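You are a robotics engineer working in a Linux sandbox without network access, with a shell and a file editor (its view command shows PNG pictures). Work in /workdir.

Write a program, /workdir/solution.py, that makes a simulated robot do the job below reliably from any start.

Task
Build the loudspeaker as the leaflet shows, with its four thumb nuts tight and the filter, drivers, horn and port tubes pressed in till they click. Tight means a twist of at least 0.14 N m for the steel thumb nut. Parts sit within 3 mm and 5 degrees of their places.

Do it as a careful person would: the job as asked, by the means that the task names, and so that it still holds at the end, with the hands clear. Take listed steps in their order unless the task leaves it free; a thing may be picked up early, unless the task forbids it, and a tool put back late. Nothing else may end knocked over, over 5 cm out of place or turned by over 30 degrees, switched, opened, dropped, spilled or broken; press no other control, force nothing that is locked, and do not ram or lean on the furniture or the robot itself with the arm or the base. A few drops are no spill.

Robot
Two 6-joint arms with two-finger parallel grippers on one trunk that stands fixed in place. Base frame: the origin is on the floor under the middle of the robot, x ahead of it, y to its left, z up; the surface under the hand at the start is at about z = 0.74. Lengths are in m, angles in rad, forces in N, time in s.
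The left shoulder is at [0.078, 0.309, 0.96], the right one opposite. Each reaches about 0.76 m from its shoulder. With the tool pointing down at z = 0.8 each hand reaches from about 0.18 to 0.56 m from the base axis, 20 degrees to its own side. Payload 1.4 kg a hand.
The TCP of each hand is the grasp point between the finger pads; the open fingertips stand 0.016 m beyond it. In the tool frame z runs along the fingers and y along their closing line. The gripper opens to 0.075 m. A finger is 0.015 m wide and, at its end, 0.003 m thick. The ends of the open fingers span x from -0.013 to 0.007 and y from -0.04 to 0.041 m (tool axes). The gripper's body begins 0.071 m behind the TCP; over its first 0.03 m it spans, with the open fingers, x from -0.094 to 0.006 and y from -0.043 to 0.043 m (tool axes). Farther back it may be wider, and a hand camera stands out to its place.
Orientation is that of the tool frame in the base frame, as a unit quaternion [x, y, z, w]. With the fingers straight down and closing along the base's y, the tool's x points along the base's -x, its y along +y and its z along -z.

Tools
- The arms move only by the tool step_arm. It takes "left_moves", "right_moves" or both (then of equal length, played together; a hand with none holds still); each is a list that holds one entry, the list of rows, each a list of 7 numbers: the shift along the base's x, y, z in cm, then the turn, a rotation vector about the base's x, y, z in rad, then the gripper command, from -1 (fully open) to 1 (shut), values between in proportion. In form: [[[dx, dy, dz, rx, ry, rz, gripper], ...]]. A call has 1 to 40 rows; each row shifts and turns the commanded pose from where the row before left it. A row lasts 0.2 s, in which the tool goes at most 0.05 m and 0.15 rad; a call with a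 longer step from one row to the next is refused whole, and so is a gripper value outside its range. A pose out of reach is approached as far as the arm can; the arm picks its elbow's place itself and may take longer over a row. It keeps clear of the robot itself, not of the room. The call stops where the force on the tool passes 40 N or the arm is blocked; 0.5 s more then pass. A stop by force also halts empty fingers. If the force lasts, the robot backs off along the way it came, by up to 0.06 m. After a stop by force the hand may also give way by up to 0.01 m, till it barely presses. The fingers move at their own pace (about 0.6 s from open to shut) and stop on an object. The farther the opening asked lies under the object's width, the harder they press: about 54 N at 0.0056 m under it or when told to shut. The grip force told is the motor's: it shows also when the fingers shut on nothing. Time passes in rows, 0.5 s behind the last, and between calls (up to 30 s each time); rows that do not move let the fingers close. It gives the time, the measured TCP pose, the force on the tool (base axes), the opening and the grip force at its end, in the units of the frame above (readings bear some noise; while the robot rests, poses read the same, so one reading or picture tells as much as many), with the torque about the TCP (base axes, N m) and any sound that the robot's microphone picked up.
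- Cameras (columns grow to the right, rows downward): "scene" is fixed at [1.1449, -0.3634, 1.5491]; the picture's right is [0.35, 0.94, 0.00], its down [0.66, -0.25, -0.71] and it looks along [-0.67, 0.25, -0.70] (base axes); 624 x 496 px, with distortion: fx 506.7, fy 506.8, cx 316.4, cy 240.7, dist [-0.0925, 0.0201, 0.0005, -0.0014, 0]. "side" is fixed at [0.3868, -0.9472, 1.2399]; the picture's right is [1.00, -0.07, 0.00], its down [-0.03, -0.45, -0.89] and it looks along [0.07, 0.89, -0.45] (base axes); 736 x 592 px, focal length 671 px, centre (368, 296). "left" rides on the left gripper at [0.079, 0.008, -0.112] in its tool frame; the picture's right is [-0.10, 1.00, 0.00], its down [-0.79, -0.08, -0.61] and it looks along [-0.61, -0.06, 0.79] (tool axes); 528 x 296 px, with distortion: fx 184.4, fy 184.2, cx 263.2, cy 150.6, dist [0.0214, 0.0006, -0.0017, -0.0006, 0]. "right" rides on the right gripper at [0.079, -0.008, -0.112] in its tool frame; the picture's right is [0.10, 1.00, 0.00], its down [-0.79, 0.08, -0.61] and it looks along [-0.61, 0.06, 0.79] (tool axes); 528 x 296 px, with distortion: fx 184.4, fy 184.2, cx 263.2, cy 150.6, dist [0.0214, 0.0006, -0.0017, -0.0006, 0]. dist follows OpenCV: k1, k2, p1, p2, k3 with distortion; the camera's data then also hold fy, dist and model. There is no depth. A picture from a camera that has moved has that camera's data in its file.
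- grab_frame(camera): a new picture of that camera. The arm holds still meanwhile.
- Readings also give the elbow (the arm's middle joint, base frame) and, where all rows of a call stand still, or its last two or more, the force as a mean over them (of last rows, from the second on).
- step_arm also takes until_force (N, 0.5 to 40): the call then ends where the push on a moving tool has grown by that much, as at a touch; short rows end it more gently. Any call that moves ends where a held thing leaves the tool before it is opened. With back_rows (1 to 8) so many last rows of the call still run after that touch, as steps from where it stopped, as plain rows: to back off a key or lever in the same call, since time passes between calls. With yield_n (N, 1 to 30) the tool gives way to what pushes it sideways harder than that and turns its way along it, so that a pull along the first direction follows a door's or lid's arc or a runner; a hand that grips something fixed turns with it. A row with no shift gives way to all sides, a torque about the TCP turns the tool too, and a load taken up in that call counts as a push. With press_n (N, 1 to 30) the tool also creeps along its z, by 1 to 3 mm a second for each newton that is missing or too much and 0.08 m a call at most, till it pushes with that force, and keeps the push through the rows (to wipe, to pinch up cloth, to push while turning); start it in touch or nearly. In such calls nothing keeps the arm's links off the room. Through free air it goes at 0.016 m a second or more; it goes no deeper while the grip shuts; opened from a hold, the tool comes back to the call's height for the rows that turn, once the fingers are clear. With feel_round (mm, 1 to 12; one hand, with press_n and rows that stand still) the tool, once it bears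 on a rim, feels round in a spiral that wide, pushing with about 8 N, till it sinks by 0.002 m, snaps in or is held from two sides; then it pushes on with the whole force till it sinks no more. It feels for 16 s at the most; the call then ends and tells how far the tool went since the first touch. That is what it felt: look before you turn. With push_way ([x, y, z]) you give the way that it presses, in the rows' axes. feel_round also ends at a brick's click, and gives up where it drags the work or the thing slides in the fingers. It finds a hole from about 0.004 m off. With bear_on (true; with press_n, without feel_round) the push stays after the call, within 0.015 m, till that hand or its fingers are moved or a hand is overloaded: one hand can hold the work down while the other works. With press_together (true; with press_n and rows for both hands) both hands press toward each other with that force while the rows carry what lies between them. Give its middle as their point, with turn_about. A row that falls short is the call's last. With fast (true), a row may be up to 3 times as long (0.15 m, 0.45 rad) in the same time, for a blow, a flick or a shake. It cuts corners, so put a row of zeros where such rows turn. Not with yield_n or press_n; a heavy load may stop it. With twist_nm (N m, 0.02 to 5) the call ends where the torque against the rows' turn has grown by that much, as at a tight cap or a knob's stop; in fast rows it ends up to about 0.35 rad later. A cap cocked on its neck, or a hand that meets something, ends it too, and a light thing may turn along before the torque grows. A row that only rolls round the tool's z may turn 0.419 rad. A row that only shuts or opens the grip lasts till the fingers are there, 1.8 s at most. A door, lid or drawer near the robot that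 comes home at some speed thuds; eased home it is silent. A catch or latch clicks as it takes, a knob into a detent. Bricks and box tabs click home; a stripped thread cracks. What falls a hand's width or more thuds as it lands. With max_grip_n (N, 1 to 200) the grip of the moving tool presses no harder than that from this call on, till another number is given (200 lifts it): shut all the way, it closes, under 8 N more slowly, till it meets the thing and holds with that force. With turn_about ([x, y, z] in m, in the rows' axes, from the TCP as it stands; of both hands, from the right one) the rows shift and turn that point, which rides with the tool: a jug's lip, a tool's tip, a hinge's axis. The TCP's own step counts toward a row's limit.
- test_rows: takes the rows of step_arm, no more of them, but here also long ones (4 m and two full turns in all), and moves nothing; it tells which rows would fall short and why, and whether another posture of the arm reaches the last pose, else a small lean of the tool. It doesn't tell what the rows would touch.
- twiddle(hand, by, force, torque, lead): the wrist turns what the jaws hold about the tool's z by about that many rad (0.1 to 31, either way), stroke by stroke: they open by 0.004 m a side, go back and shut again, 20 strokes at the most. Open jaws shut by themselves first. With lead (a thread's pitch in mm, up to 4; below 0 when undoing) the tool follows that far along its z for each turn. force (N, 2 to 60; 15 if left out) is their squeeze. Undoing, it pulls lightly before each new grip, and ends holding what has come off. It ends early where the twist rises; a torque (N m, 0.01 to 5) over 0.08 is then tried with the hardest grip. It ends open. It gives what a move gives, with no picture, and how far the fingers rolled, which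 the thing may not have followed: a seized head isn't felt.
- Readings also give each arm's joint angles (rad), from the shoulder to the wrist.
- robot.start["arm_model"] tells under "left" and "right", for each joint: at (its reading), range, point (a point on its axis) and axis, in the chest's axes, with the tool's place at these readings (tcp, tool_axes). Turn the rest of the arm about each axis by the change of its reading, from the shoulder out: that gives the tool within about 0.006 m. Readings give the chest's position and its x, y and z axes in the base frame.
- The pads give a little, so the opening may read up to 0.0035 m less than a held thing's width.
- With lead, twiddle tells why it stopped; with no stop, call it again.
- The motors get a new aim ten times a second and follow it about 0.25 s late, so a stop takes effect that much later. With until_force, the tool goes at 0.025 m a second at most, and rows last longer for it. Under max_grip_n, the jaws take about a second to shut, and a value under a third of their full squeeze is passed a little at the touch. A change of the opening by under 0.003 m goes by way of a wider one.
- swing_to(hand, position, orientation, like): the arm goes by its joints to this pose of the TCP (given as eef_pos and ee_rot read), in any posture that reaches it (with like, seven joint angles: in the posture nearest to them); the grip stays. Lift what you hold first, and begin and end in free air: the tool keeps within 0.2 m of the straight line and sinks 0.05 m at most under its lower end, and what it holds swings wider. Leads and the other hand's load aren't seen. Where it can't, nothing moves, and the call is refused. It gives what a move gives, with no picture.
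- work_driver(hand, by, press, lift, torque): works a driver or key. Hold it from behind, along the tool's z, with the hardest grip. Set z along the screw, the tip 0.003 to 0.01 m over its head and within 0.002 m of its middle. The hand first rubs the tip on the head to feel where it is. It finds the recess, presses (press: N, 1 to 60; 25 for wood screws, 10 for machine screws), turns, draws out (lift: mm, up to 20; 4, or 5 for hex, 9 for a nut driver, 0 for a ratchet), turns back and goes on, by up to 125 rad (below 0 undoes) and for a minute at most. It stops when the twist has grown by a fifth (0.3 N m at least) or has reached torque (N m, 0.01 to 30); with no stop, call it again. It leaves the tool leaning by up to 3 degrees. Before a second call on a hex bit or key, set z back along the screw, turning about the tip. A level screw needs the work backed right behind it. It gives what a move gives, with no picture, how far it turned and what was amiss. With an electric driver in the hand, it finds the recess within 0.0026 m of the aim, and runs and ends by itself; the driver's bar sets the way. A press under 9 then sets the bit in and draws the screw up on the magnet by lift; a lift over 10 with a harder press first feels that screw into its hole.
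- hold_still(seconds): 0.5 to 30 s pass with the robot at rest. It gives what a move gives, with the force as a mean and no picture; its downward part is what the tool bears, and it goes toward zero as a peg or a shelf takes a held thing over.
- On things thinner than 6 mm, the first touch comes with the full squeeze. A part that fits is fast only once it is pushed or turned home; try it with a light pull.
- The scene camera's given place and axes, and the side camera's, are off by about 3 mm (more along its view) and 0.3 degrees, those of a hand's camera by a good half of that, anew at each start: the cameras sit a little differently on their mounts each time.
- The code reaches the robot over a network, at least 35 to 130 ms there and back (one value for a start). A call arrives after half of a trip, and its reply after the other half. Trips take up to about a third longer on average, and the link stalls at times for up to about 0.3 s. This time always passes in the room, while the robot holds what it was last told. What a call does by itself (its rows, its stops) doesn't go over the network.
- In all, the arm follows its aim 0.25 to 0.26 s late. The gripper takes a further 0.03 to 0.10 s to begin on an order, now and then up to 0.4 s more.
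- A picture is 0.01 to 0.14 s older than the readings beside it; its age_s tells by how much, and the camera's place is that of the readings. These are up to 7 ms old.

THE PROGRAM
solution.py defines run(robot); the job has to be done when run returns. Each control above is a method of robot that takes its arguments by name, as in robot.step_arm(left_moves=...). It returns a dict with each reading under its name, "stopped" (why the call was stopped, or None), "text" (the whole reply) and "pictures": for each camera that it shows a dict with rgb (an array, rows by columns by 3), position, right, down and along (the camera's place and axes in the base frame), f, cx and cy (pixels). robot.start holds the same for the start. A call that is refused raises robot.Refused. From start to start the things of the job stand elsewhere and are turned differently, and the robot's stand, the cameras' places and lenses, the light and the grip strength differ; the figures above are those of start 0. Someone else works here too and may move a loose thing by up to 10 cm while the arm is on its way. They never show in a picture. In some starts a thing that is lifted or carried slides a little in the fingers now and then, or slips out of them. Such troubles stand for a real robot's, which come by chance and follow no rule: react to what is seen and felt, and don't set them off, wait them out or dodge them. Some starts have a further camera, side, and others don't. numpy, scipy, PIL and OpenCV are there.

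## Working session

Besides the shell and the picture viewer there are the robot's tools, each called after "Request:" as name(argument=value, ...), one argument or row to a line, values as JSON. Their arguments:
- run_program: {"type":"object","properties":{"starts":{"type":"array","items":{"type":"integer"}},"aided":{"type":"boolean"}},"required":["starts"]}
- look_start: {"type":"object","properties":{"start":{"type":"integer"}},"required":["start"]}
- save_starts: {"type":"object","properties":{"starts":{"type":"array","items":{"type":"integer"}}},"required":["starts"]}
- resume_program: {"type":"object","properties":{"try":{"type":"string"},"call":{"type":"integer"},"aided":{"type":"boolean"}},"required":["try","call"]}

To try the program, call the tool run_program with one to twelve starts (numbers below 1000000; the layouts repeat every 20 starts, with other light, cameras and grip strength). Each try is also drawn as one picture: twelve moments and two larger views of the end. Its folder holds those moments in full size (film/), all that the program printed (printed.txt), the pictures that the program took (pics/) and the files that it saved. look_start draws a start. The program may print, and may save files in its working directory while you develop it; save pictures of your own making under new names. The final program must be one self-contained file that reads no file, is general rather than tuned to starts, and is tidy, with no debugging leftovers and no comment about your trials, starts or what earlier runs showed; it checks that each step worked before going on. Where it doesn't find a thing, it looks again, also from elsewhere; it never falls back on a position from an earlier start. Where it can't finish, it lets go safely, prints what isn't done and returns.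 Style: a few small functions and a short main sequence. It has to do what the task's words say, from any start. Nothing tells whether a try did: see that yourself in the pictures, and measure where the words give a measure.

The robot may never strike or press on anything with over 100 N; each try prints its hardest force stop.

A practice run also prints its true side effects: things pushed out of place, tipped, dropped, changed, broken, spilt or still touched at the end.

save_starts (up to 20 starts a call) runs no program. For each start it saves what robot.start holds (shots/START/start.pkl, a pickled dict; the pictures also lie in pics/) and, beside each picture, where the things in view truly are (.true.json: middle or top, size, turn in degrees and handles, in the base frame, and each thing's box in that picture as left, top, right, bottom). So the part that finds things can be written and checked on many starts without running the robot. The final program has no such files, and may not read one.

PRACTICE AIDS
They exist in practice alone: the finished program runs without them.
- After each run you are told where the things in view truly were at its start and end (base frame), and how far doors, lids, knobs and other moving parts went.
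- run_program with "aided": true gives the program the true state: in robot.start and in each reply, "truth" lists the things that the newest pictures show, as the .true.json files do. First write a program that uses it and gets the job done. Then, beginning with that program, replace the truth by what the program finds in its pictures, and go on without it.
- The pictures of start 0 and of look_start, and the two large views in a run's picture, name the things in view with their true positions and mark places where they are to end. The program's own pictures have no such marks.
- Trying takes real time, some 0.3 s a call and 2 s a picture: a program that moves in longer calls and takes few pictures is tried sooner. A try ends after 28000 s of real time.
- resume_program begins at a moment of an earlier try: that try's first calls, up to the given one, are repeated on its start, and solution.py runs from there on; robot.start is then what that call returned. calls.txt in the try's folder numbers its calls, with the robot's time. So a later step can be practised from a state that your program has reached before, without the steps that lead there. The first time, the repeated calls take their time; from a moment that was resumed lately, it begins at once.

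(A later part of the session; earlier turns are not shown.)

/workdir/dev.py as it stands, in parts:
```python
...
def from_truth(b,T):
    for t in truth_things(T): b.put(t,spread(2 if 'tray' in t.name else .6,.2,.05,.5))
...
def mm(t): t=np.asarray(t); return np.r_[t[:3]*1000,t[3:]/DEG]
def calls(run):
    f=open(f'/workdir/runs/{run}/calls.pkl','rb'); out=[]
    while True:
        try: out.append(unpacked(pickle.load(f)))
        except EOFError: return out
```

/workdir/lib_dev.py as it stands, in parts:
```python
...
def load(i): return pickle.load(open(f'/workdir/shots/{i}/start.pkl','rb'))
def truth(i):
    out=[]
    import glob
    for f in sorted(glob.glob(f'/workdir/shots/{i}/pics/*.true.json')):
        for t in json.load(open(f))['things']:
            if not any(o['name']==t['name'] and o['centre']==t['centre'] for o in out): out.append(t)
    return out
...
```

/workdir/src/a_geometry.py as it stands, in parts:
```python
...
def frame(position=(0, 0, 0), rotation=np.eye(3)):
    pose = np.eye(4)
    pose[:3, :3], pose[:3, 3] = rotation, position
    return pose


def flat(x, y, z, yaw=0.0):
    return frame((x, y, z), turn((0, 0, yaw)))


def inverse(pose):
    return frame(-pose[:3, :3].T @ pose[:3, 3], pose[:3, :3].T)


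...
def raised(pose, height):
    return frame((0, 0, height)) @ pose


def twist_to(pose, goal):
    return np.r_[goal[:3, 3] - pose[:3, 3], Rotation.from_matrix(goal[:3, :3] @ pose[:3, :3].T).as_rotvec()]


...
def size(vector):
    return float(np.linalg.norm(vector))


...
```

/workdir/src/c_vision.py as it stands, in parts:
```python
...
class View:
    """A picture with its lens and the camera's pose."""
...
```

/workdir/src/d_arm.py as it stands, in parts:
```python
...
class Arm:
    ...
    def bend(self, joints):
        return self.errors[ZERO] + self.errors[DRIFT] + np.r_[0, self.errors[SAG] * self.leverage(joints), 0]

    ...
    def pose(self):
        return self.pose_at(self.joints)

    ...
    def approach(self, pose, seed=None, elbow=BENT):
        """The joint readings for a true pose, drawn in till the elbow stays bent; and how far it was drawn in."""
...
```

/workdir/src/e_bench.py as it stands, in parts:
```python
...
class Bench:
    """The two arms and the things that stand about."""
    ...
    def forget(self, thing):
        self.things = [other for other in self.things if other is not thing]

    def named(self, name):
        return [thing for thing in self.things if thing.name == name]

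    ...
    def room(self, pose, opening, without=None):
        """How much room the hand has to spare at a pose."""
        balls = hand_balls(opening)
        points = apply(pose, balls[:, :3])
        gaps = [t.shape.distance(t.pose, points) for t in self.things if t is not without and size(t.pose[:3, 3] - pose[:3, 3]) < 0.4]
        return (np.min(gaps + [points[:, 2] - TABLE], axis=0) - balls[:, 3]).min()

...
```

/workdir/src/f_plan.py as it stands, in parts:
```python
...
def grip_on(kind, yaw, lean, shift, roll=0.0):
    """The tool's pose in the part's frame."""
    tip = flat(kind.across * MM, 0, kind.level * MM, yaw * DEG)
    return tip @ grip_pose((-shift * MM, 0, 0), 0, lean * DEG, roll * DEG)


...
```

```bash
cd /workdir; cat > t.py <<'E'
from dev import *
for s,n0,side in((22,143,'right'),(31,135,'right'),(37,138,'left'),(20,141,'right'),(39,171,'left')):
    C=calls(f'016_start{s}'); print('==',s)
    for n in range(n0,n0+8):
        name,k,r=C[n]
        if name!='step_arm': continue
        rows=np.array(k[side+'_moves'][0]); T=r.get('truth') or []
        P=[t for t in T if 'pad' in t['name']]; p=min(P,key=lambda t:size(np.array(t['centre'])-r[side+'_eef_pos'])) if P else None
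        print(n,len(rows),rows[:,:3].sum(0)*10,'g%.1f'%((1-rows[-1,6])/2*75),np.array(r[side+'_eef_pos'])*1e3,'w%.1f'%(r[side+'_gripper_width']*1e3),np.array(r[side+'_contact_force']),'el%.2f'%r[side+'_joint angles'][3],p and (np.array(p['centre'])*1e3,p['tilt']),r['stopped'] or '')
E
python3 t.py
```

```text
== 22
143 7 [ -2.3   1.8 -71.1] g0.0 [548.3  -1.8 785.8] w48.8 [ 0.3 -0.4  0.2] el0.70 (array([551.,  31., 769.]), 2) 
145 2 [-2.7  0.8  1.9] g0.0 [544.9  -1.8 784.2] w48.8 [-3.9 -1.3 -0.2] el0.70 (array([547.,  32., 768.]), 3) 
146 2 [ 4.2 -0.3  6.2] g0.0 [547.6  -1.1 786.9] w48.8 [ 4.4  2.3 -0.9] el0.69 (array([549.,  34., 771.]), 2) 
147 2 [-0.9  0.2 -6.2] g0.0 [547.6  -0.7 782.2] w48.8 [6.8 2.5 0.5] el0.70 (array([550.,  32., 766.]), 2) 
148 1 [0. 0. 0.] g55.8 [548.7  -0.8 783.6] w56.0 [-3.4 -1.5  0.6] el0.70 (array([555.,  32., 762.]), 0) 
149 8 [-0.9 -3.3 79.1] g55.8 [546.5  -3.9 861.4] w56.0 [-5.2 -2.8 -1.4] el0.41 (array([554.,  32., 762.]), 0) 
== 31
135 8 [ -6.4   0.9 -76.6] g0.0 [558.    9.2 789.8] w48.8 [ 9.1  3.6 -0.1] el0.61 (array([558.,  27., 765.]), 3) 
137 2 [ 6.2  6.  13.2] g0.0 [564.   14.8 794.8] w48.8 [12.5  5.3 -2.4] el0.61 (array([564.,  33., 769.]), 2) 
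138 2 [ 1.  -4.5  0.2] g0.0 [562.4  10.7 789.3] w48.8 [ 4.1  2.4 -0.5] el0.64 (array([561.,  32., 764.]), 2) 
139 2 [ 1.5  1.3 -0.1] g0.0 [563.9  11.5 791.9] w48.8 [-2.5 -1.  -0.3] el0.63 (array([563.,  33., 767.]), 2) 
140 1 [0. 0. 0.] g55.8 [566.4  12.3 793.1] w56.1 [-0.6  0.3 -0.4] el0.63 (array([563.,  34., 769.]), 6) 
141 8 [-8.4 -3.3 74.3] g55.8 [556.3   7.6 862.5] w56.1 [3.3 0.7 0.2] el0.46 (array([548.,  27., 836.]), 5) 
== 37
138 7 [  1.9  -3.7 -64.4] g0.0 [558.9  31.6 798.5] w49.0 [ 7.2 -1.9 -0.5] el0.72 (array([561.,  30., 778.]), 3) 
140 2 [-3.8 -1.3 -3.8] g0.0 [554.3  32.  789.2] w49.0 [-8.   2.8  0.4] el0.70 (array([556.,  30., 769.]), 3) 
141 2 [1.2 0.5 1.6] g0.0 [555.   31.8 792.5] w49.0 [-3.9  2.3  0.2] el0.69 (array([557.,  30., 772.]), 2) 
142 3 [ 1.6  0.5 -5.8] g0.0 [556.4  31.9 787.2] w49.0 [-3.3  1.  -0.6] el0.68 (array([558.,  30., 767.]), 3) 
143 1 [0. 0. 0.] g56.0 [556.1  31.9 787.1] w55.8 [-1.5  0.6  0.3] el0.68 (array([557.,  30., 762.]), 0) 
144 8 [-4.5 -1.5 82.3] g56.0 [551.7  32.5 861.2] w55.8 [-0.7  0.1 -0.8] el0.45 (array([557.,  30., 762.]), 0) 
== 20
141 7 [ -4.4   1.1 -76.6] g0.0 [563.7  -1.3 787.8] w48.9 [ 0.  -0.8  1. ] el0.74 (array([563.,  23., 772.]), 3) 
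143 2 [ 0.8 -0.9  4.3] g0.0 [564.   -1.9 788.1] w48.9 [ 0.3 -0.3  0.2] el0.73 (array([562.,  25., 772.]), 3) 
144 2 [ 2.2  2.1 10.7] g0.0 [565.8  -0.9 795.3] w48.9 [-0.1  1.5  0. ] el0.70 (array([564.,  26., 779.]), 2) 
145 3 [-0.7  1.7 -6.9] g0.0 [566.2   1.7 789.9] w48.9 [12.1  4.  -0.5] el0.72 (array([566.,  27., 774.]), 2) 
146 1 [0. 0. 0.] g55.9 [566.4  -2.1 782.6] w55.4 [-7.  -3.5  0.6] el0.76 (array([564.,  25., 762.]), 0) 
147 7 [-2.  -2.8 58.7] g55.9 [564.5  -2.  849.2] w55.5 [-13.4  -4.   -0.7] el0.54 (array([563.,  25., 762.]), 0) 
== 39
172 8 [  0.2   3.1 -75. ] g0.0 [552.7  41.6 840.2] w49.1 [ 4.  -0.5 18.9] el0.65 (array([541.,  42., 827.]), 7) 
174 3 [  3.1  -1.3 -12.3] g0.0 [553.6  39.3 837.9] w49.1 [-8.2  5.8 18.4] el0.66 (array([543.,  41., 825.]), 6) 
175 2 [ 3.3 -0.2 -7.1] g0.0 [555.   38.5 837.6] w49.1 [-0.7  3.5 22.6] el0.66 (array([544.,  40., 825.]), 6) 
176 4 [  3.    0.1 -11.3] g0.0 [556.8  37.4 836.7] w49.1 [-1.8  3.8 25.6] el0.65 (array([545.,  39., 825.]), 5) 
177 1 [0. 0. 0.] g56.1 [579.3  35.1 793.4] w56.0 [-1.5  1.9 11.3] el0.69 (array([565.,  39., 762.]), 0) 
178 4 [ 0.5 -0.5 43.5] g56.1 [583.4  37.1 799.9] w56.1 [-10.2   3.2  -1. ] el0.65 (array([567.,  39., 762.]), 0) 
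```

```bash
cd /workdir; cat > t.py <<'E'
from dev import *
import collections
out=[]
for s in (20,22,24,26,28,29,31,33,35,37,39):
    C=calls(f'016_start{s}'); last=C[0][2]; prev=None
    for n,(name,k,r) in enumerate(C):
        if name=='step_arm':
            side='left' if 'left_moves' in k else 'right'; rows=np.array(k[side+'_moves'][0])
            if len(rows)==1 and abs(rows[0,:6]).max()<1e-4 and n<190:
                d=(np.array(r[side+'_eef_pos'])-last[side+'_eef_pos'])*1e3; dj=(np.array(r[side+'_joint angles'])-last[side+'_joint angles'])[JOINTS]*1e3
                out.append((size(d),s,n,d,dj,r[side+'_joint angles'][3],(1-rows[0,6])/2*75,r['clock']-last['clock'],len(prev),prev[:,:3].sum(0)*10))
            prev=rows
        if 'clock' in r: last=r
out.sort(key=lambda o:-o[0]); print(len(out),np.percentile([o[0] for o in out],[25,50,75,90,97]))
for o in out[:22]: print('%.1f'%o[0],*o[1:5],'el%.2f g%.0f dt%.1f'%o[5:8],*o[8:])
E
python3 t.py
```

```text
195 [0.5 1.  2.6 5.9 8. ]
48.9 39 177 [ 22.5  -2.3 -43.3] [   5.   64.   45. -174.   49.  -49.] el0.69 g56 dt1.0 4 [  3.    0.1 -11.3]
11.6 28 83 [ 7.2 -0.6  9.1] [  2.  -1. -23.  -9.   0.   7.] el0.67 g0 dt1.3 10 [-2.1  0.5 42.1]
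10.9 24 83 [6.3 0.9 8.9] [  2.  -3. -21.  -7.  -2.   5.] el0.52 g0 dt0.8 10 [-3.6  1.6 36.2]
10.1 35 91 [-10.1  -0.3  -0.1] [ -3.  -7.   2.  44.  -2. -19.] el0.70 g0 dt2.2 2 [2.2 1.5 2.4]
9.2 33 39 [2.6 2.  8.6] [  2.   0. -30.  20.  -5.   0.] el0.71 g0 dt1.0 10 [ 0.3  0.3 52.5]
8.2 20 146 [ 0.2 -3.8 -7.3] [ -7.  -2.  32. -26.   0.  -2.] el0.76 g56 dt2.6 3 [-0.7  1.7 -6.9]
7.9 33 88 [ 3.7 -0.3  7. ] [  0.   0. -22.   5.  -2.   0.] el0.58 g0 dt1.4 10 [-2.8  0.5 37.9]
7.6 37 42 [-5.6 -1.  -5. ] [ 1.  5.  7. 10. 12. -6.] el0.90 g0 dt2.2 2 [-0.1 -0.1 -1.3]
7.2 35 55 [-6.9  0.8  1.7] [  0.  -1. -11.  40.   1.  -2.] el0.82 g0 dt2.7 2 [0.9 1.3 2.7]
7.1 24 41 [-7.  -0.2  1.4] [ 0. -6.  0. 32.  2. -7.] el0.83 g0 dt2.6 2 [4.3 3.1 9.5]
7.1 28 43 [-6.8  1.9 -1. ] [  4.  -3.   4.  26.   7. -14.] el0.89 g0 dt2.2 2 [ 3.3 -0.3  9. ]
6.9 20 40 [-0.1 -0.6  6.9] [ -2. -11.  -8.  17.   0.  -5.] el0.86 g0 dt2.5 2 [-1.6  0.4  1.4]
6.9 31 78 [-6.8  0.2  1.2] [  0. -14.  14.  21.   7. -14.] el0.74 g0 dt2.1 2 [0.9 1.6 2.4]
6.8 33 37 [-6.2 -0.1 -2.8] [ 0.  4.  0. 22.  3. -9.] el0.87 g0 dt2.7 5 [ -2.9   0.6 -45.1]
6.8 26 72 [-5.9  0.4 -3.3] [ -2.   0.   0.  23.  -4. -14.] el0.84 g0 dt2.0 2 [-1.   0.  -5.8]
6.5 22 82 [-4.8  0.7 -4.4] [  0.   0.   7.  10.   2. -15.] el0.74 g0 dt2.1 5 [ -2.6   2.9 -48.9]
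6.4 22 35 [4.3 1.4 4.5] [  0.   2. -15.   2.   2.  -2.] el0.90 g42 dt1.0 3 [14.5  7.2 24.5]
6.2 28 45 [ 1.2 -0.2  6.1] [  0.   0. -23.  17.   0.   6.] el0.74 g0 dt1.3 10 [-1.6  0.5 45.5]
6.0 33 86 [-2.8 -0.5  5.3] [  0. -12.   0.  20.   5.  -6.] el0.76 g0 dt2.0 2 [0.4 0.8 1.3]
6.0 37 77 [-0.6 -1.3  5.8] [ -3.  -7.  -9.  16.  -4. -16.] el0.75 g0 dt2.7 2 [-1.2  0.6  2.2]
5.7 39 47 [-5.4 -0.8  1.6] [-2. -7.  2. 25.  4. -6.] el0.71 g0 dt2.6 4 [  0.7   4.3 -29.1]
5.7 24 81 [-4.8 -0.3  3. ] [  0.   0. -19.  41.   6.  -5.] el0.70 g0 dt2.0 2 [ 1.5 -0.7  2.2]
```

```bash
cd /workdir; cat > t.py <<'E'
from dev import *
from lib_dev import load,truth
kind=KINDS['pad']
for k in (0,2,3,6,10,11,14,17,18,19):
    R=type('R',(),{'start':load(k)}); b=Bench(R); from_truth(b,truth(k)); c=b.named('cabinet')[0]; b.cabinet.pose=c.pose; b.forget(c); b.put(b.cabinet,ROUGH)
    for name,seat in LEAFLET[:3]: b.cabinet.shape.fitted.append((SHAPES[name],seat))
    for side,seat,spin in (('left',LEAFLET[3][1],np.pi),('right',LEAFLET[3][1],0))+((('right',LEAFLET[4][1],0),) if k==10 else ()):
        a=getattr(b,side)
        for shift in (3,20,35):
            o=[]
            for lean in (12,18,23,27,31,34,37,40):
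                p=b.cabinet.pose@seat@flat(0,0,0,spin)@grip_on(kind,90,lean,shift); j,short=a.approach(p,None,.33)
                o.append('%d:%s/%4.1f'%(lean,'%.2f'%(j+a.bend(j))[2] if not short else '%4.0f'%(short*1e3),b.room(p,.0535)*1e3))
            print(k,side[0],shift,*o)
E
python3 t.py
```

```text
0 l 3 12: inf/ 5.5 18:  54/ 4.9 23:  31/ 4.3 27:  18/ 2.8 31:   8/ 2.0 34:   2/ 1.9 37:0.45/ 1.4 40:0.57/ 0.3
0 l 20 12:  71/ 5.5 18:  36/ 4.9 23:  20/ 4.3 27:  10/ 2.8 31:   2/ 2.0 34:0.44/ 1.0 37:0.55/-1.4 40:0.63/-3.8
0 l 35 12:  48/ 5.5 18:  25/ 4.9 23:  13/ 2.2 27:   5/-1.3 31:0.41/-4.5 34:0.53/-7.1 37:0.61/-7.9 40:0.67/-7.9
0 r 3 12:  63/ 5.5 18:  47/ 4.9 23:  34/ 4.3 27:  23/ 2.8 31:  13/-0.4 34:   6/-6.3 37:0.40/-9.5 40:0.61/-8.1
0 r 20 12:  53/ 5.5 18:  37/ 4.9 23:  25/ 4.3 27:  15/ 2.8 31:   5/ 2.0 34:0.43/ 1.9 37:0.62/ 1.4 40:0.73/-0.1
0 r 35 12:  45/ 5.5 18:  29/ 4.9 23:  17/ 4.3 27:   8/ 2.8 31:0.42/ 0.5 34:0.61/-1.9 37:0.73/-4.4 40:0.82/-2.7
2 l 3 12:  57/ 5.5 18:  23/ 4.9 23:   6/ 4.3 27:0.45/ 2.8 31:0.61/ 2.0 34:0.70/ 1.9 37:0.76/ 1.4 40:0.82/-0.6
2 l 20 12:  33/ 5.5 18:  11/ 4.9 23:0.40/ 4.3 27:0.58/ 2.8 31:0.69/ 2.0 34:0.76/ 1.0 37:0.81/-1.4 40:0.85/-3.8
2 l 35 12:  20/ 5.5 18:   3/ 4.9 23:0.54/ 2.2 27:0.66/-1.3 31:0.75/-4.5 34:0.80/-7.1 37:0.84/-7.9 40:0.88/-7.9
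2 r 3 12:  54/ 5.5 18:  37/ 4.9 23:  24/ 4.3 27:  13/ 2.8 31:   3/-0.4 34:0.52/-6.3 37:0.68/-9.5 40:0.79/-8.1
2 r 20 12:  44/ 5.5 18:  28/ 4.9 23:  15/ 4.3 27:   4/ 2.8 31:0.54/ 2.0 34:0.69/ 1.9 37:0.80/ 1.4 40:0.89/-0.1
2 r 35 12:  35/ 5.5 18:  20/ 4.9 23:   7/ 4.3 27:0.47/ 2.8 31:0.69/ 0.5 34:0.80/-1.9 37:0.88/-4.4 40:0.96/-2.7
3 l 3 12:  62/ 5.5 18:  23/ 4.9 23:   6/ 4.3 27:0.49/ 2.8 31:0.64/ 2.0 34:0.72/ 1.9 37:0.79/ 1.4 40:0.85/-0.6
3 l 20 12:  34/ 5.5 18:  10/ 4.9 23:0.44/ 4.3 27:0.61/ 2.8 31:0.72/ 2.0 34:0.79/ 1.0 37:0.84/-1.4 40:0.89/-3.8
3 l 35 12:  20/ 5.5 18:   2/ 4.9 23:0.57/ 2.2 27:0.69/-1.3 31:0.78/-4.5 34:0.83/-7.1 37:0.88/-7.9 40:0.92/-7.9
3 r 3 12:  52/ 5.5 18:  36/ 4.9 23:  22/ 4.3 27:  12/ 2.8 31:   2/-0.4 34:0.53/-6.3 37:0.68/-9.5 40:0.79/-8.1
3 r 20 12:  42/ 5.5 18:  26/ 4.9 23:  14/ 4.3 27:   4/ 2.8 31:0.55/ 2.0 34:0.69/ 1.9 37:0.80/ 1.4 40:0.88/-0.1
3 r 35 12:  34/ 5.5 18:  18/ 4.9 23:   6/ 4.3 27:0.48/ 2.8 31:0.69/ 0.5 34:0.79/-1.9 37:0.88/-4.4 40:0.95/-2.7
6 l 3 12:  52/ 5.5 18:  20/ 4.9 23:   4/ 4.3 27:0.53/ 2.8 31:0.67/ 2.0 34:0.75/ 1.9 37:0.82/ 1.4 40:0.88/-0.6
6 l 20 12:  30/ 5.5 18:   8/ 4.9 23:0.49/ 4.3 27:0.65/ 2.8 31:0.75/ 2.0 34:0.82/ 1.0 37:0.87/-1.4 40:0.92/-3.8
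6 l 35 12:  17/ 5.5 18:0.34/ 4.9 23:0.61/ 2.2 27:0.72/-1.3 31:0.81/-4.5 34:0.86/-7.1 37:0.91/-7.8 40:0.95/-7.9
6 r 3 12:  62/ 5.5 18:  47/ 4.9 23:  34/ 4.3 27:  24/ 2.8 31:  15/-0.4 34:   8/-6.3 37:   1/-9.5 40:0.55/-8.1
6 r 20 12:  53/ 5.5 18:  38/ 4.9 23:  26/ 4.3 27:  16/ 2.8 31:   7/ 2.0 34:   0/ 2.0 37:0.56/ 1.4 40:0.69/-0.1
6 r 35 12:  45/ 5.5 18:  30/ 4.9 23:  18/ 4.3 27:   9/ 2.8 31:   1/ 0.5 34:0.55/-1.9 37:0.68/-4.4 40:0.78/-2.7
10 l 3 12:  63/ 5.5 18:  13/ 4.9 23:0.57/ 4.3 27:0.76/ 2.8 31:0.90/ 2.0 34:0.98/ 1.9 37:1.05/ 1.4 40:1.12/ 0.8
10 l 20 12:  27/ 5.5 18:0.46/ 4.9 23:0.74/ 4.3 27:0.88/ 2.8 31:0.99/ 2.0 34:1.06/ 1.0 37:1.12/-1.4 40:1.18/-3.8
10 l 35 12:   8/ 5.5 18:0.66/ 4.9 23:0.85/ 2.2 27:0.96/-1.3 31:1.06/-4.5 34:1.12/-7.1 37:1.18/-7.9 40:1.23/-7.9
10 r 3 12:  48/ 5.5 18:  37/ 4.9 23:  28/ 4.3 27:  21/ 2.8 31:  15/-0.4 34:  10/-6.3 37:   5/-9.5 40:   1/-8.1
10 r 20 12:  41/ 5.5 18:  31/ 4.9 23:  22/ 4.3 27:  16/ 2.8 31:  10/ 2.0 34:   6/ 2.0 37:   2/ 1.4 40:0.44/-0.1
10 r 35 12:  36/ 5.5 18:  25/ 4.9 23:  18/ 4.3 27:  12/ 2.8 31:   6/ 0.5 34:   3/-1.9 37:0.40/-4.4 40:0.52/-2.7
10 r 3 12:0.50/ 5.5 18:0.54/ 4.9 23:0.54/ 4.3 27:0.53/ 2.8 31:0.50/ 2.0 34:0.46/ 1.9 37:0.41/-0.6 40:   0/-5.6
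10 r 20 12:0.52/ 5.5 18:0.53/ 4.9 23:0.51/ 4.3 27:0.48/ 2.8 31:0.42/ 2.0 34:0.34/-2.2 37:   2/-9.1 40:   4/-14.1
10 r 35 12:0.53/ 5.5 18:0.51/ 4.9 23:0.47/ 2.2 27:0.41/-1.3 31:   1/-4.5 34:   3/-7.1 37:   5/-10.4 40:   8/-16.3
11 l 3 12: inf/ 5.5 18:  46/ 4.9 23:  27/ 4.3 27:  15/ 2.8 31:   7/ 2.0 34:   1/ 1.9 37:0.46/ 1.4 40:0.56/-0.2
11 l 20 12:  59/ 5.5 18:  31/ 4.9 23:  17/ 4.3 27:   9/ 2.8 31:   2/ 2.0 34:0.45/ 1.0 37:0.55/-1.4 40:0.62/-3.8
11 l 35 12:  42/ 5.5 18:  22/ 4.9 23:  11/ 2.2 27:   4/-1.3 31:0.42/-4.5 34:0.53/-7.1 37:0.60/-7.9 40:0.65/-7.9
11 r 3 12:  64/ 5.5 18:  48/ 4.9 23:  34/ 4.3 27:  23/ 2.8 31:  13/-0.4 34:   5/-6.3 37:0.45/-9.5 40:0.64/-8.1
11 r 20 12:  54/ 5.5 18:  38/ 4.9 23:  25/ 4.3 27:  14/ 2.8 31:   4/ 2.0 34:0.48/ 1.9 37:0.65/ 1.4 40:0.76/-0.1
11 r 35 12:  45/ 5.5 18:  30/ 4.9 23:  17/ 4.3 27:   7/ 2.8 31:0.47/ 0.5 34:0.64/-1.9 37:0.76/-4.4 40:0.85/-2.7
14 l 3 12:  76/ 5.5 18:  33/ 4.9 23:  16/ 4.3 27:   5/ 2.8 31:0.44/ 2.0 34:0.56/ 1.9 37:0.64/ 1.4 40:0.71/-0.6
14 l 20 12:  44/ 5.5 18:  20/ 4.9 23:   7/ 4.3 27:0.38/ 2.8 31:0.56/ 2.0 34:0.64/ 1.0 37:0.70/-1.4 40:0.75/-3.8
14 l 35 12:  29/ 5.5 18:  12/ 4.9 23:   1/ 2.2 27:0.51/-1.3 31:0.62/-4.5 34:0.68/-7.1 37:0.73/-7.9 40:0.77/-7.9
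14 r 3 12:  57/ 5.5 18:  40/ 4.9 23:  27/ 4.3 27:  16/ 2.8 31:   5/-0.4 34:0.45/-6.3 37:0.64/-9.5 40:0.76/-8.1
14 r 20 12:  47/ 5.5 18:  31/ 4.9 23:  17/ 4.3 27:   7/ 2.8 31:0.48/ 2.0 34:0.65/ 1.9 37:0.77/ 1.4 40:0.87/-0.1
14 r 35 12:  38/ 5.5 18:  22/ 4.9 23:   9/ 4.3 27:0.37/ 2.8 31:0.65/ 0.5 34:0.77/-1.9 37:0.86/-4.4 40:0.94/-2.7
17 l 3 12:  82/ 5.5 18:  33/ 4.9 23:  13/ 4.3 27:   2/ 2.8 31:0.54/ 2.0 34:0.65/ 1.9 37:0.73/ 1.4 40:0.79/-0.6
17 l 20 12:  45/ 5.5 18:  18/ 4.9 23:   4/ 4.3 27:0.50/ 2.8 31:0.64/ 2.0 34:0.72/ 1.0 37:0.79/-1.4 40:0.84/-3.8
17 l 35 12:  29/ 5.5 18:   9/ 4.9 23:0.44/ 2.2 27:0.61/-1.3 31:0.71/-4.5 34:0.77/-7.1 37:0.83/-7.9 40:0.87/-7.9
17 r 3 12:  59/ 5.5 18:  44/ 4.9 23:  31/ 4.3 27:  21/ 2.8 31:  11/-0.4 34:   4/-6.3 37:0.46/-9.5 40:0.63/-8.1
17 r 20 12:  50/ 5.5 18:  35/ 4.9 23:  22/ 4.3 27:  13/ 2.8 31:   4/ 2.0 34:0.47/ 1.9 37:0.63/ 1.4 40:0.74/-0.1
17 r 35 12:  42/ 5.5 18:  27/ 4.9 23:  15/ 4.3 27:   6/ 2.8 31:0.46/ 0.5 34:0.63/-1.9 37:0.74/-4.4 40:0.82/-2.7
18 l 3 12: inf/ 5.5 18:  88/ 4.9 23:  53/ 4.3 27:  39/ 2.8 31:  28/ 2.0 34:  22/ 1.9 37:  16/ 1.4 40:  12/ 1.3
18 l 20 12: inf/ 5.5 18:  60/ 4.9 23:  40/ 4.3 27:  30/ 2.8 31:  22/ 2.0 34:  17/ 1.0 37:  12/-1.4 40:   9/-3.8
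18 l 35 12:  76/ 5.5 18:  46/ 4.9 23:  32/ 2.2 27:  24/-1.3 31:  17/-4.5 34:  13/-7.1 37:  10/-7.9 40:   7/-7.9
18 r 3 12:  67/ 5.5 18:  50/ 4.9 23:  36/ 4.3 27:  25/ 2.8 31:  15/-0.4 34:   7/-6.3 37:0.39/-9.5 40:0.61/-8.1
18 r 20 12:  57/ 5.5 18:  40/ 4.9 23:  27/ 4.3 27:  16/ 2.8 31:   6/ 2.0 34:0.43/ 2.0 37:0.63/ 1.4 40:0.75/-0.1
18 r 35 12:  48/ 5.5 18:  32/ 4.9 23:  19/ 4.3 27:   8/ 2.8 31:0.42/ 0.5 34:0.62/-1.9 37:0.75/-4.4 40:0.84/-2.7
19 l 3 12: inf/ 5.5 18:  57/ 4.9 23:  36/ 4.3 27:  25/ 2.8 31:  16/ 2.0 34:  10/ 1.9 37:   6/ 1.4 40:   2/ 1.1
19 l 20 12:  71/ 5.5 18:  41/ 4.9 23:  27/ 4.3 27:  18/ 2.8 31:  11/ 2.0 34:   6/ 1.0 37:   2/-1.4 40:0.38/-3.8
19 l 35 12:  52/ 5.5 18:  31/ 4.9 23:  20/ 2.2 27:  13/-1.3 31:   7/-4.5 34:   3/-7.1 37:   0/-7.9 40:0.45/-7.9
19 r 3 12:  75/ 5.5 18:  58/ 4.9 23:  45/ 4.3 27:  34/ 2.8 31:  24/-0.4 34:  16/-6.3 37:   9/-9.5 40:   1/-8.1
19 r 20 12:  65/ 5.5 18:  49/ 4.9 23:  36/ 4.3 27:  25/ 2.8 31:  15/ 2.0 34:   8/ 1.9 37:   1/ 1.4 40:0.57/-0.1
19 r 35 12:  56/ 5.5 18:  40/ 4.9 23:  28/ 4.3 27:  18/ 2.8 31:   8/ 0.5 34:   1/-1.9 37:0.56/-4.4 40:0.69/-2.7
```

```bash
cd /workdir; cat > t.py <<'E'
from dev import *
from lib_dev import load,truth
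kind=KINDS['pad']; kind.level=10
for k in (0,2,6,10,11,17,18,19):
    R=type('R',(),{'start':load(k)}); b=Bench(R); from_truth(b,truth(k)); c=b.named('cabinet')[0]; b.cabinet.pose=c.pose; b.forget(c); b.put(b.cabinet,ROUGH)
    for name,seat in LEAFLET[:3]: b.cabinet.shape.fitted.append((SHAPES[name],seat))
    for side,seat,spin in (('left',LEAFLET[3][1],np.pi),('right',LEAFLET[3][1],0))+((('right',LEAFLET[4][1],0),) if k==10 else ()):
        a=getattr(b,side)
        for shift in (3,12,20,27):
            o=[]
            for lean in (12,18,23,27,31,34,37,40,43):
                p=b.cabinet.pose@seat@flat(0,0,0,spin)@grip_on(kind,90,lean,shift); j,short=a.approach(p,None,.33); el=(j+a.bend(j))[2]; room=b.room(p,.0538)
                if not short and el>.48 and room>0: o.append('%d:%.2f/%.1f/in%.0f,%.0f'%(lean,el,room*1e3,a.approach(raised(p,.075))[1]*1e3,a.approach(raised(p,.03))[1]*1e3))
            if o: print(k,side[0],shift,*o[:5])
E
python3 t.py
```

```text
0 l 3 40:0.56/1.1/in10,0
0 l 12 37:0.51/1.7/in14,2 40:0.60/0.4/in8,0
0 r 12 40:0.68/0.9/in2,0
0 r 20 37:0.61/1.7/in6,0 40:0.73/0.3/in0,0
0 r 27 34:0.53/1.8/in11,1
2 l 3 31:0.61/2.0/in11,0 34:0.69/1.8/in4,0 37:0.76/1.7/in0,0 40:0.82/0.4/in0,0
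2 l 12 27:0.53/3.4/in17,3 31:0.66/2.0/in7,0 34:0.73/1.8/in1,0 37:0.79/1.7/in0,0 40:0.84/0.4/in0,0
2 l 20 27:0.58/3.4/in13,0 31:0.69/2.0/in5,0 34:0.75/1.1/in0,0
2 l 27 27:0.62/3.1/in11,0
2 r 12 34:0.62/0.2/in6,0 40:0.85/0.9/in0,0
2 r 20 31:0.54/2.0/in11,1 34:0.69/1.8/in3,0 37:0.80/1.7/in0,0 40:0.89/0.3/in0,0
2 r 27 31:0.62/2.0/in7,0 34:0.74/1.8/in0,0
6 l 3 27:0.52/3.4/in17,3 31:0.67/2.0/in6,0 34:0.75/1.8/in0,0 37:0.82/1.7/in0,0 40:0.88/0.4/in0,0
6 l 12 27:0.60/3.4/in12,0 31:0.72/2.0/in2,0 34:0.79/1.8/in0,0 37:0.85/1.7/in0,0 40:0.90/0.4/in0,0
6 l 20 23:0.49/4.6/in20,5 27:0.65/3.4/in9,0 31:0.75/2.0/in0,0 34:0.82/1.1/in0,0
6 l 27 23:0.55/4.6/in16,2 27:0.68/3.1/in6,0
6 r 12 40:0.63/0.9/in5,0
6 r 20 37:0.56/1.7/in9,0 40:0.69/0.3/in2,0
10 l 3 23:0.57/4.6/in18,1 27:0.76/3.4/in0,0 31:0.89/2.0/in0,0 34:0.98/1.8/in0,0 37:1.05/1.7/in0,0
10 l 12 23:0.67/4.6/in9,0 27:0.82/3.4/in0,0 31:0.94/2.0/in0,0 34:1.02/1.8/in0,0 37:1.09/1.7/in0,0
10 l 20 23:0.74/4.6/in2,0 27:0.88/3.4/in0,0 31:0.99/2.0/in0,0 34:1.06/1.1/in0,0
10 l 27 18:0.57/5.1/in18,1 23:0.79/4.6/in0,0 27:0.92/3.1/in0,0
10 r 3 12:0.50/5.9/in14,3 18:0.53/5.1/in12,2 23:0.54/4.6/in12,2 27:0.52/3.4/in12,2 31:0.50/2.0/in13,3
10 r 12 12:0.51/5.9/in13,3 18:0.53/5.1/in13,2 23:0.52/4.6/in13,2 27:0.50/3.4/in13,3
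10 r 20 12:0.52/5.9/in13,2 18:0.53/5.1/in13,2 23:0.51/4.6/in13,3
10 r 27 12:0.52/5.9/in13,2 18:0.52/5.1/in13,2 23:0.49/4.6/in14,3
11 l 3 40:0.56/0.7/in10,0
11 l 12 37:0.51/1.7/in13,2 40:0.59/0.4/in8,0
11 r 12 40:0.71/0.9/in0,0
11 r 20 37:0.65/1.7/in5,0 40:0.76/0.3/in0,0
11 r 27 34:0.56/1.8/in9,0
17 l 3 31:0.54/2.0/in15,2 34:0.64/1.8/in7,0 37:0.72/1.7/in1,0 40:0.79/0.4/in0,0
17 l 12 31:0.60/2.0/in11,0 34:0.69/1.8/in4,0 37:0.76/1.7/in0,0 40:0.82/0.4/in0,0
17 l 20 27:0.50/3.4/in18,4 31:0.64/2.0/in8,0 34:0.72/1.1/in2,0
17 l 27 27:0.55/3.1/in15,1
17 r 12 40:0.69/0.9/in1,0
17 r 20 37:0.63/1.7/in5,0 40:0.74/0.3/in0,0
17 r 27 34:0.55/1.8/in10,0
18 r 12 40:0.69/0.9/in1,0
18 r 20 37:0.62/1.7/in6,0 40:0.75/0.3/in0,0
18 r 27 34:0.53/1.8/in10,1
19 r 20 40:0.57/0.3/in8,0
```

```bash
cd /workdir; cat > t.py <<'E'
from dev import *
out=[]
for s in (20,22,24,26,31,37):
    C=calls(f'016_start{s}'); last=C[0][2]; prev=None; M={}
    for side in('left','right'): M[side]=inverse(frame(last[side+'_eef_pos'],Rotation.from_quat(last[side+'_ee_rot']).as_matrix()))@View(last['pictures'][side]).pose
    for n,(name,k,r) in enumerate(C):
        if name=='step_arm':
            side='left' if 'left_moves' in k else 'right'; prev=np.array(k[side+'_moves'][0])
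        if name=='grab_frame' and n<190:
            side=k['camera']; P=frame(last[side+'_eef_pos'],Rotation.from_quat(last[side+'_ee_rot']).as_matrix()); Q=View(r['pictures'][side]).pose@inverse(M[side])
            d=mm(twist_to(P,Q)); out.append((size(d[:3]),s,n,d,last[side+'_joint angles'][3],len(prev),prev[:,:3].sum(0)*10,r['pictures'][side].get('age_s')))
            keys=list(r)
        if 'clock' in r: last=r
print(keys)
out.sort(key=lambda o:-o[0]); print(len(out),np.percentile([o[0] for o in out],[25,50,75,90,97]))
for o in out[:14]: print('%.1f'%o[0],*o[1:])
E
python3 t.py
```

```text
Traceback (most recent call last):
  File "/workdir/t.py", line 10, in <module>
    side=k['camera']; P=frame(last[side+'_eef_pos'],Rotation.from_quat(last[side+'_ee_rot']).as_matrix()); Q=View(r['pictures'][side]).pose@inverse(M[side])
                              ~~~~^^^^^^^^^^^^^^^^^
KeyError: 'scene_eef_pos'
```

```bash
cd /workdir; sed -i "s/if name=='grab_frame' and n<190:/if name=='grab_frame' and n<190 and k['camera']!='scene':/" t.py; python3 t.py
```

```text
['stopped', 'text', 'taken', 'truth', 'pictures']
256 [0.4 0.7 1.1 1.5 2.2]
2.6 37 133 [ 2.2 -1.4 -0.1 -0.1  0.   0.2] 1.902 4 [ -1.6  -2.2 -33.2] 0.028
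2.4 24 131 [-0.2 -2.3  0.7 -0.1 -0.  -0.1] 1.695 22 [  74.6 -434.8 -101.7] 0.016
2.3 37 131 [ 1.6 -1.6  0.4 -0.1  0.   0. ] 1.864 22 [  73.8 -422.5 -102.7] 0.024
2.3 24 133 [-0.2 -2.2  0.4 -0.2  0.1 -0.2] 1.749 4 [  1.2   4.2 -35.1] 0.033
2.3 20 148 [-0.9  1.4  1.5  0.2 -0.1 -0. ] 0.536 7 [-2.  -2.8 58.7] 0.044
2.2 24 139 [ 0.2 -2.1  0.6 -0.2  0.   0. ] 0.737 8 [ -3.5  -2.  -83.3] 0.026
2.2 22 79 [-1.1  0.8 -1.7  0.   0.2 -0. ] 0.618 25 [ 122.2 -360.3   -4.1] 0.083
2.2 37 139 [ 1.4 -1.6 -0.3 -0.1 -0.   0. ] 0.717 7 [  1.9  -3.7 -64.4] 0.047
2.2 37 145 [ 1.4 -1.6  0.4 -0.2 -0.   0.1] 0.454 8 [-4.5 -1.5 82.3] 0.028
2.2 24 144 [-0.3 -1.9  1.  -0.1  0.  -0. ] 0.463 8 [-2.  -1.1 84.5] 0.017
2.2 20 176 [-1.   1.9 -0.  -0.   0.  -0. ] 0.742 19 [166.3   5.3  64.2] 0.044
2.0 24 137 [-0.2 -2.   0.3 -0.2 -0.  -0.1] 0.572 18 [171.   41.9  31. ] 0.024
1.9 24 7 [ 0.4 -1.9 -0.2 -0.1  0.1 -0.2] 1.365 11 [ -35.1 -237.8   -6.1] 0.03
1.9 37 137 [ 1.5 -1.2 -0.1 -0.1 -0.   0.1] 0.543 20 [177.6  31.2  24. ] 0.033
```

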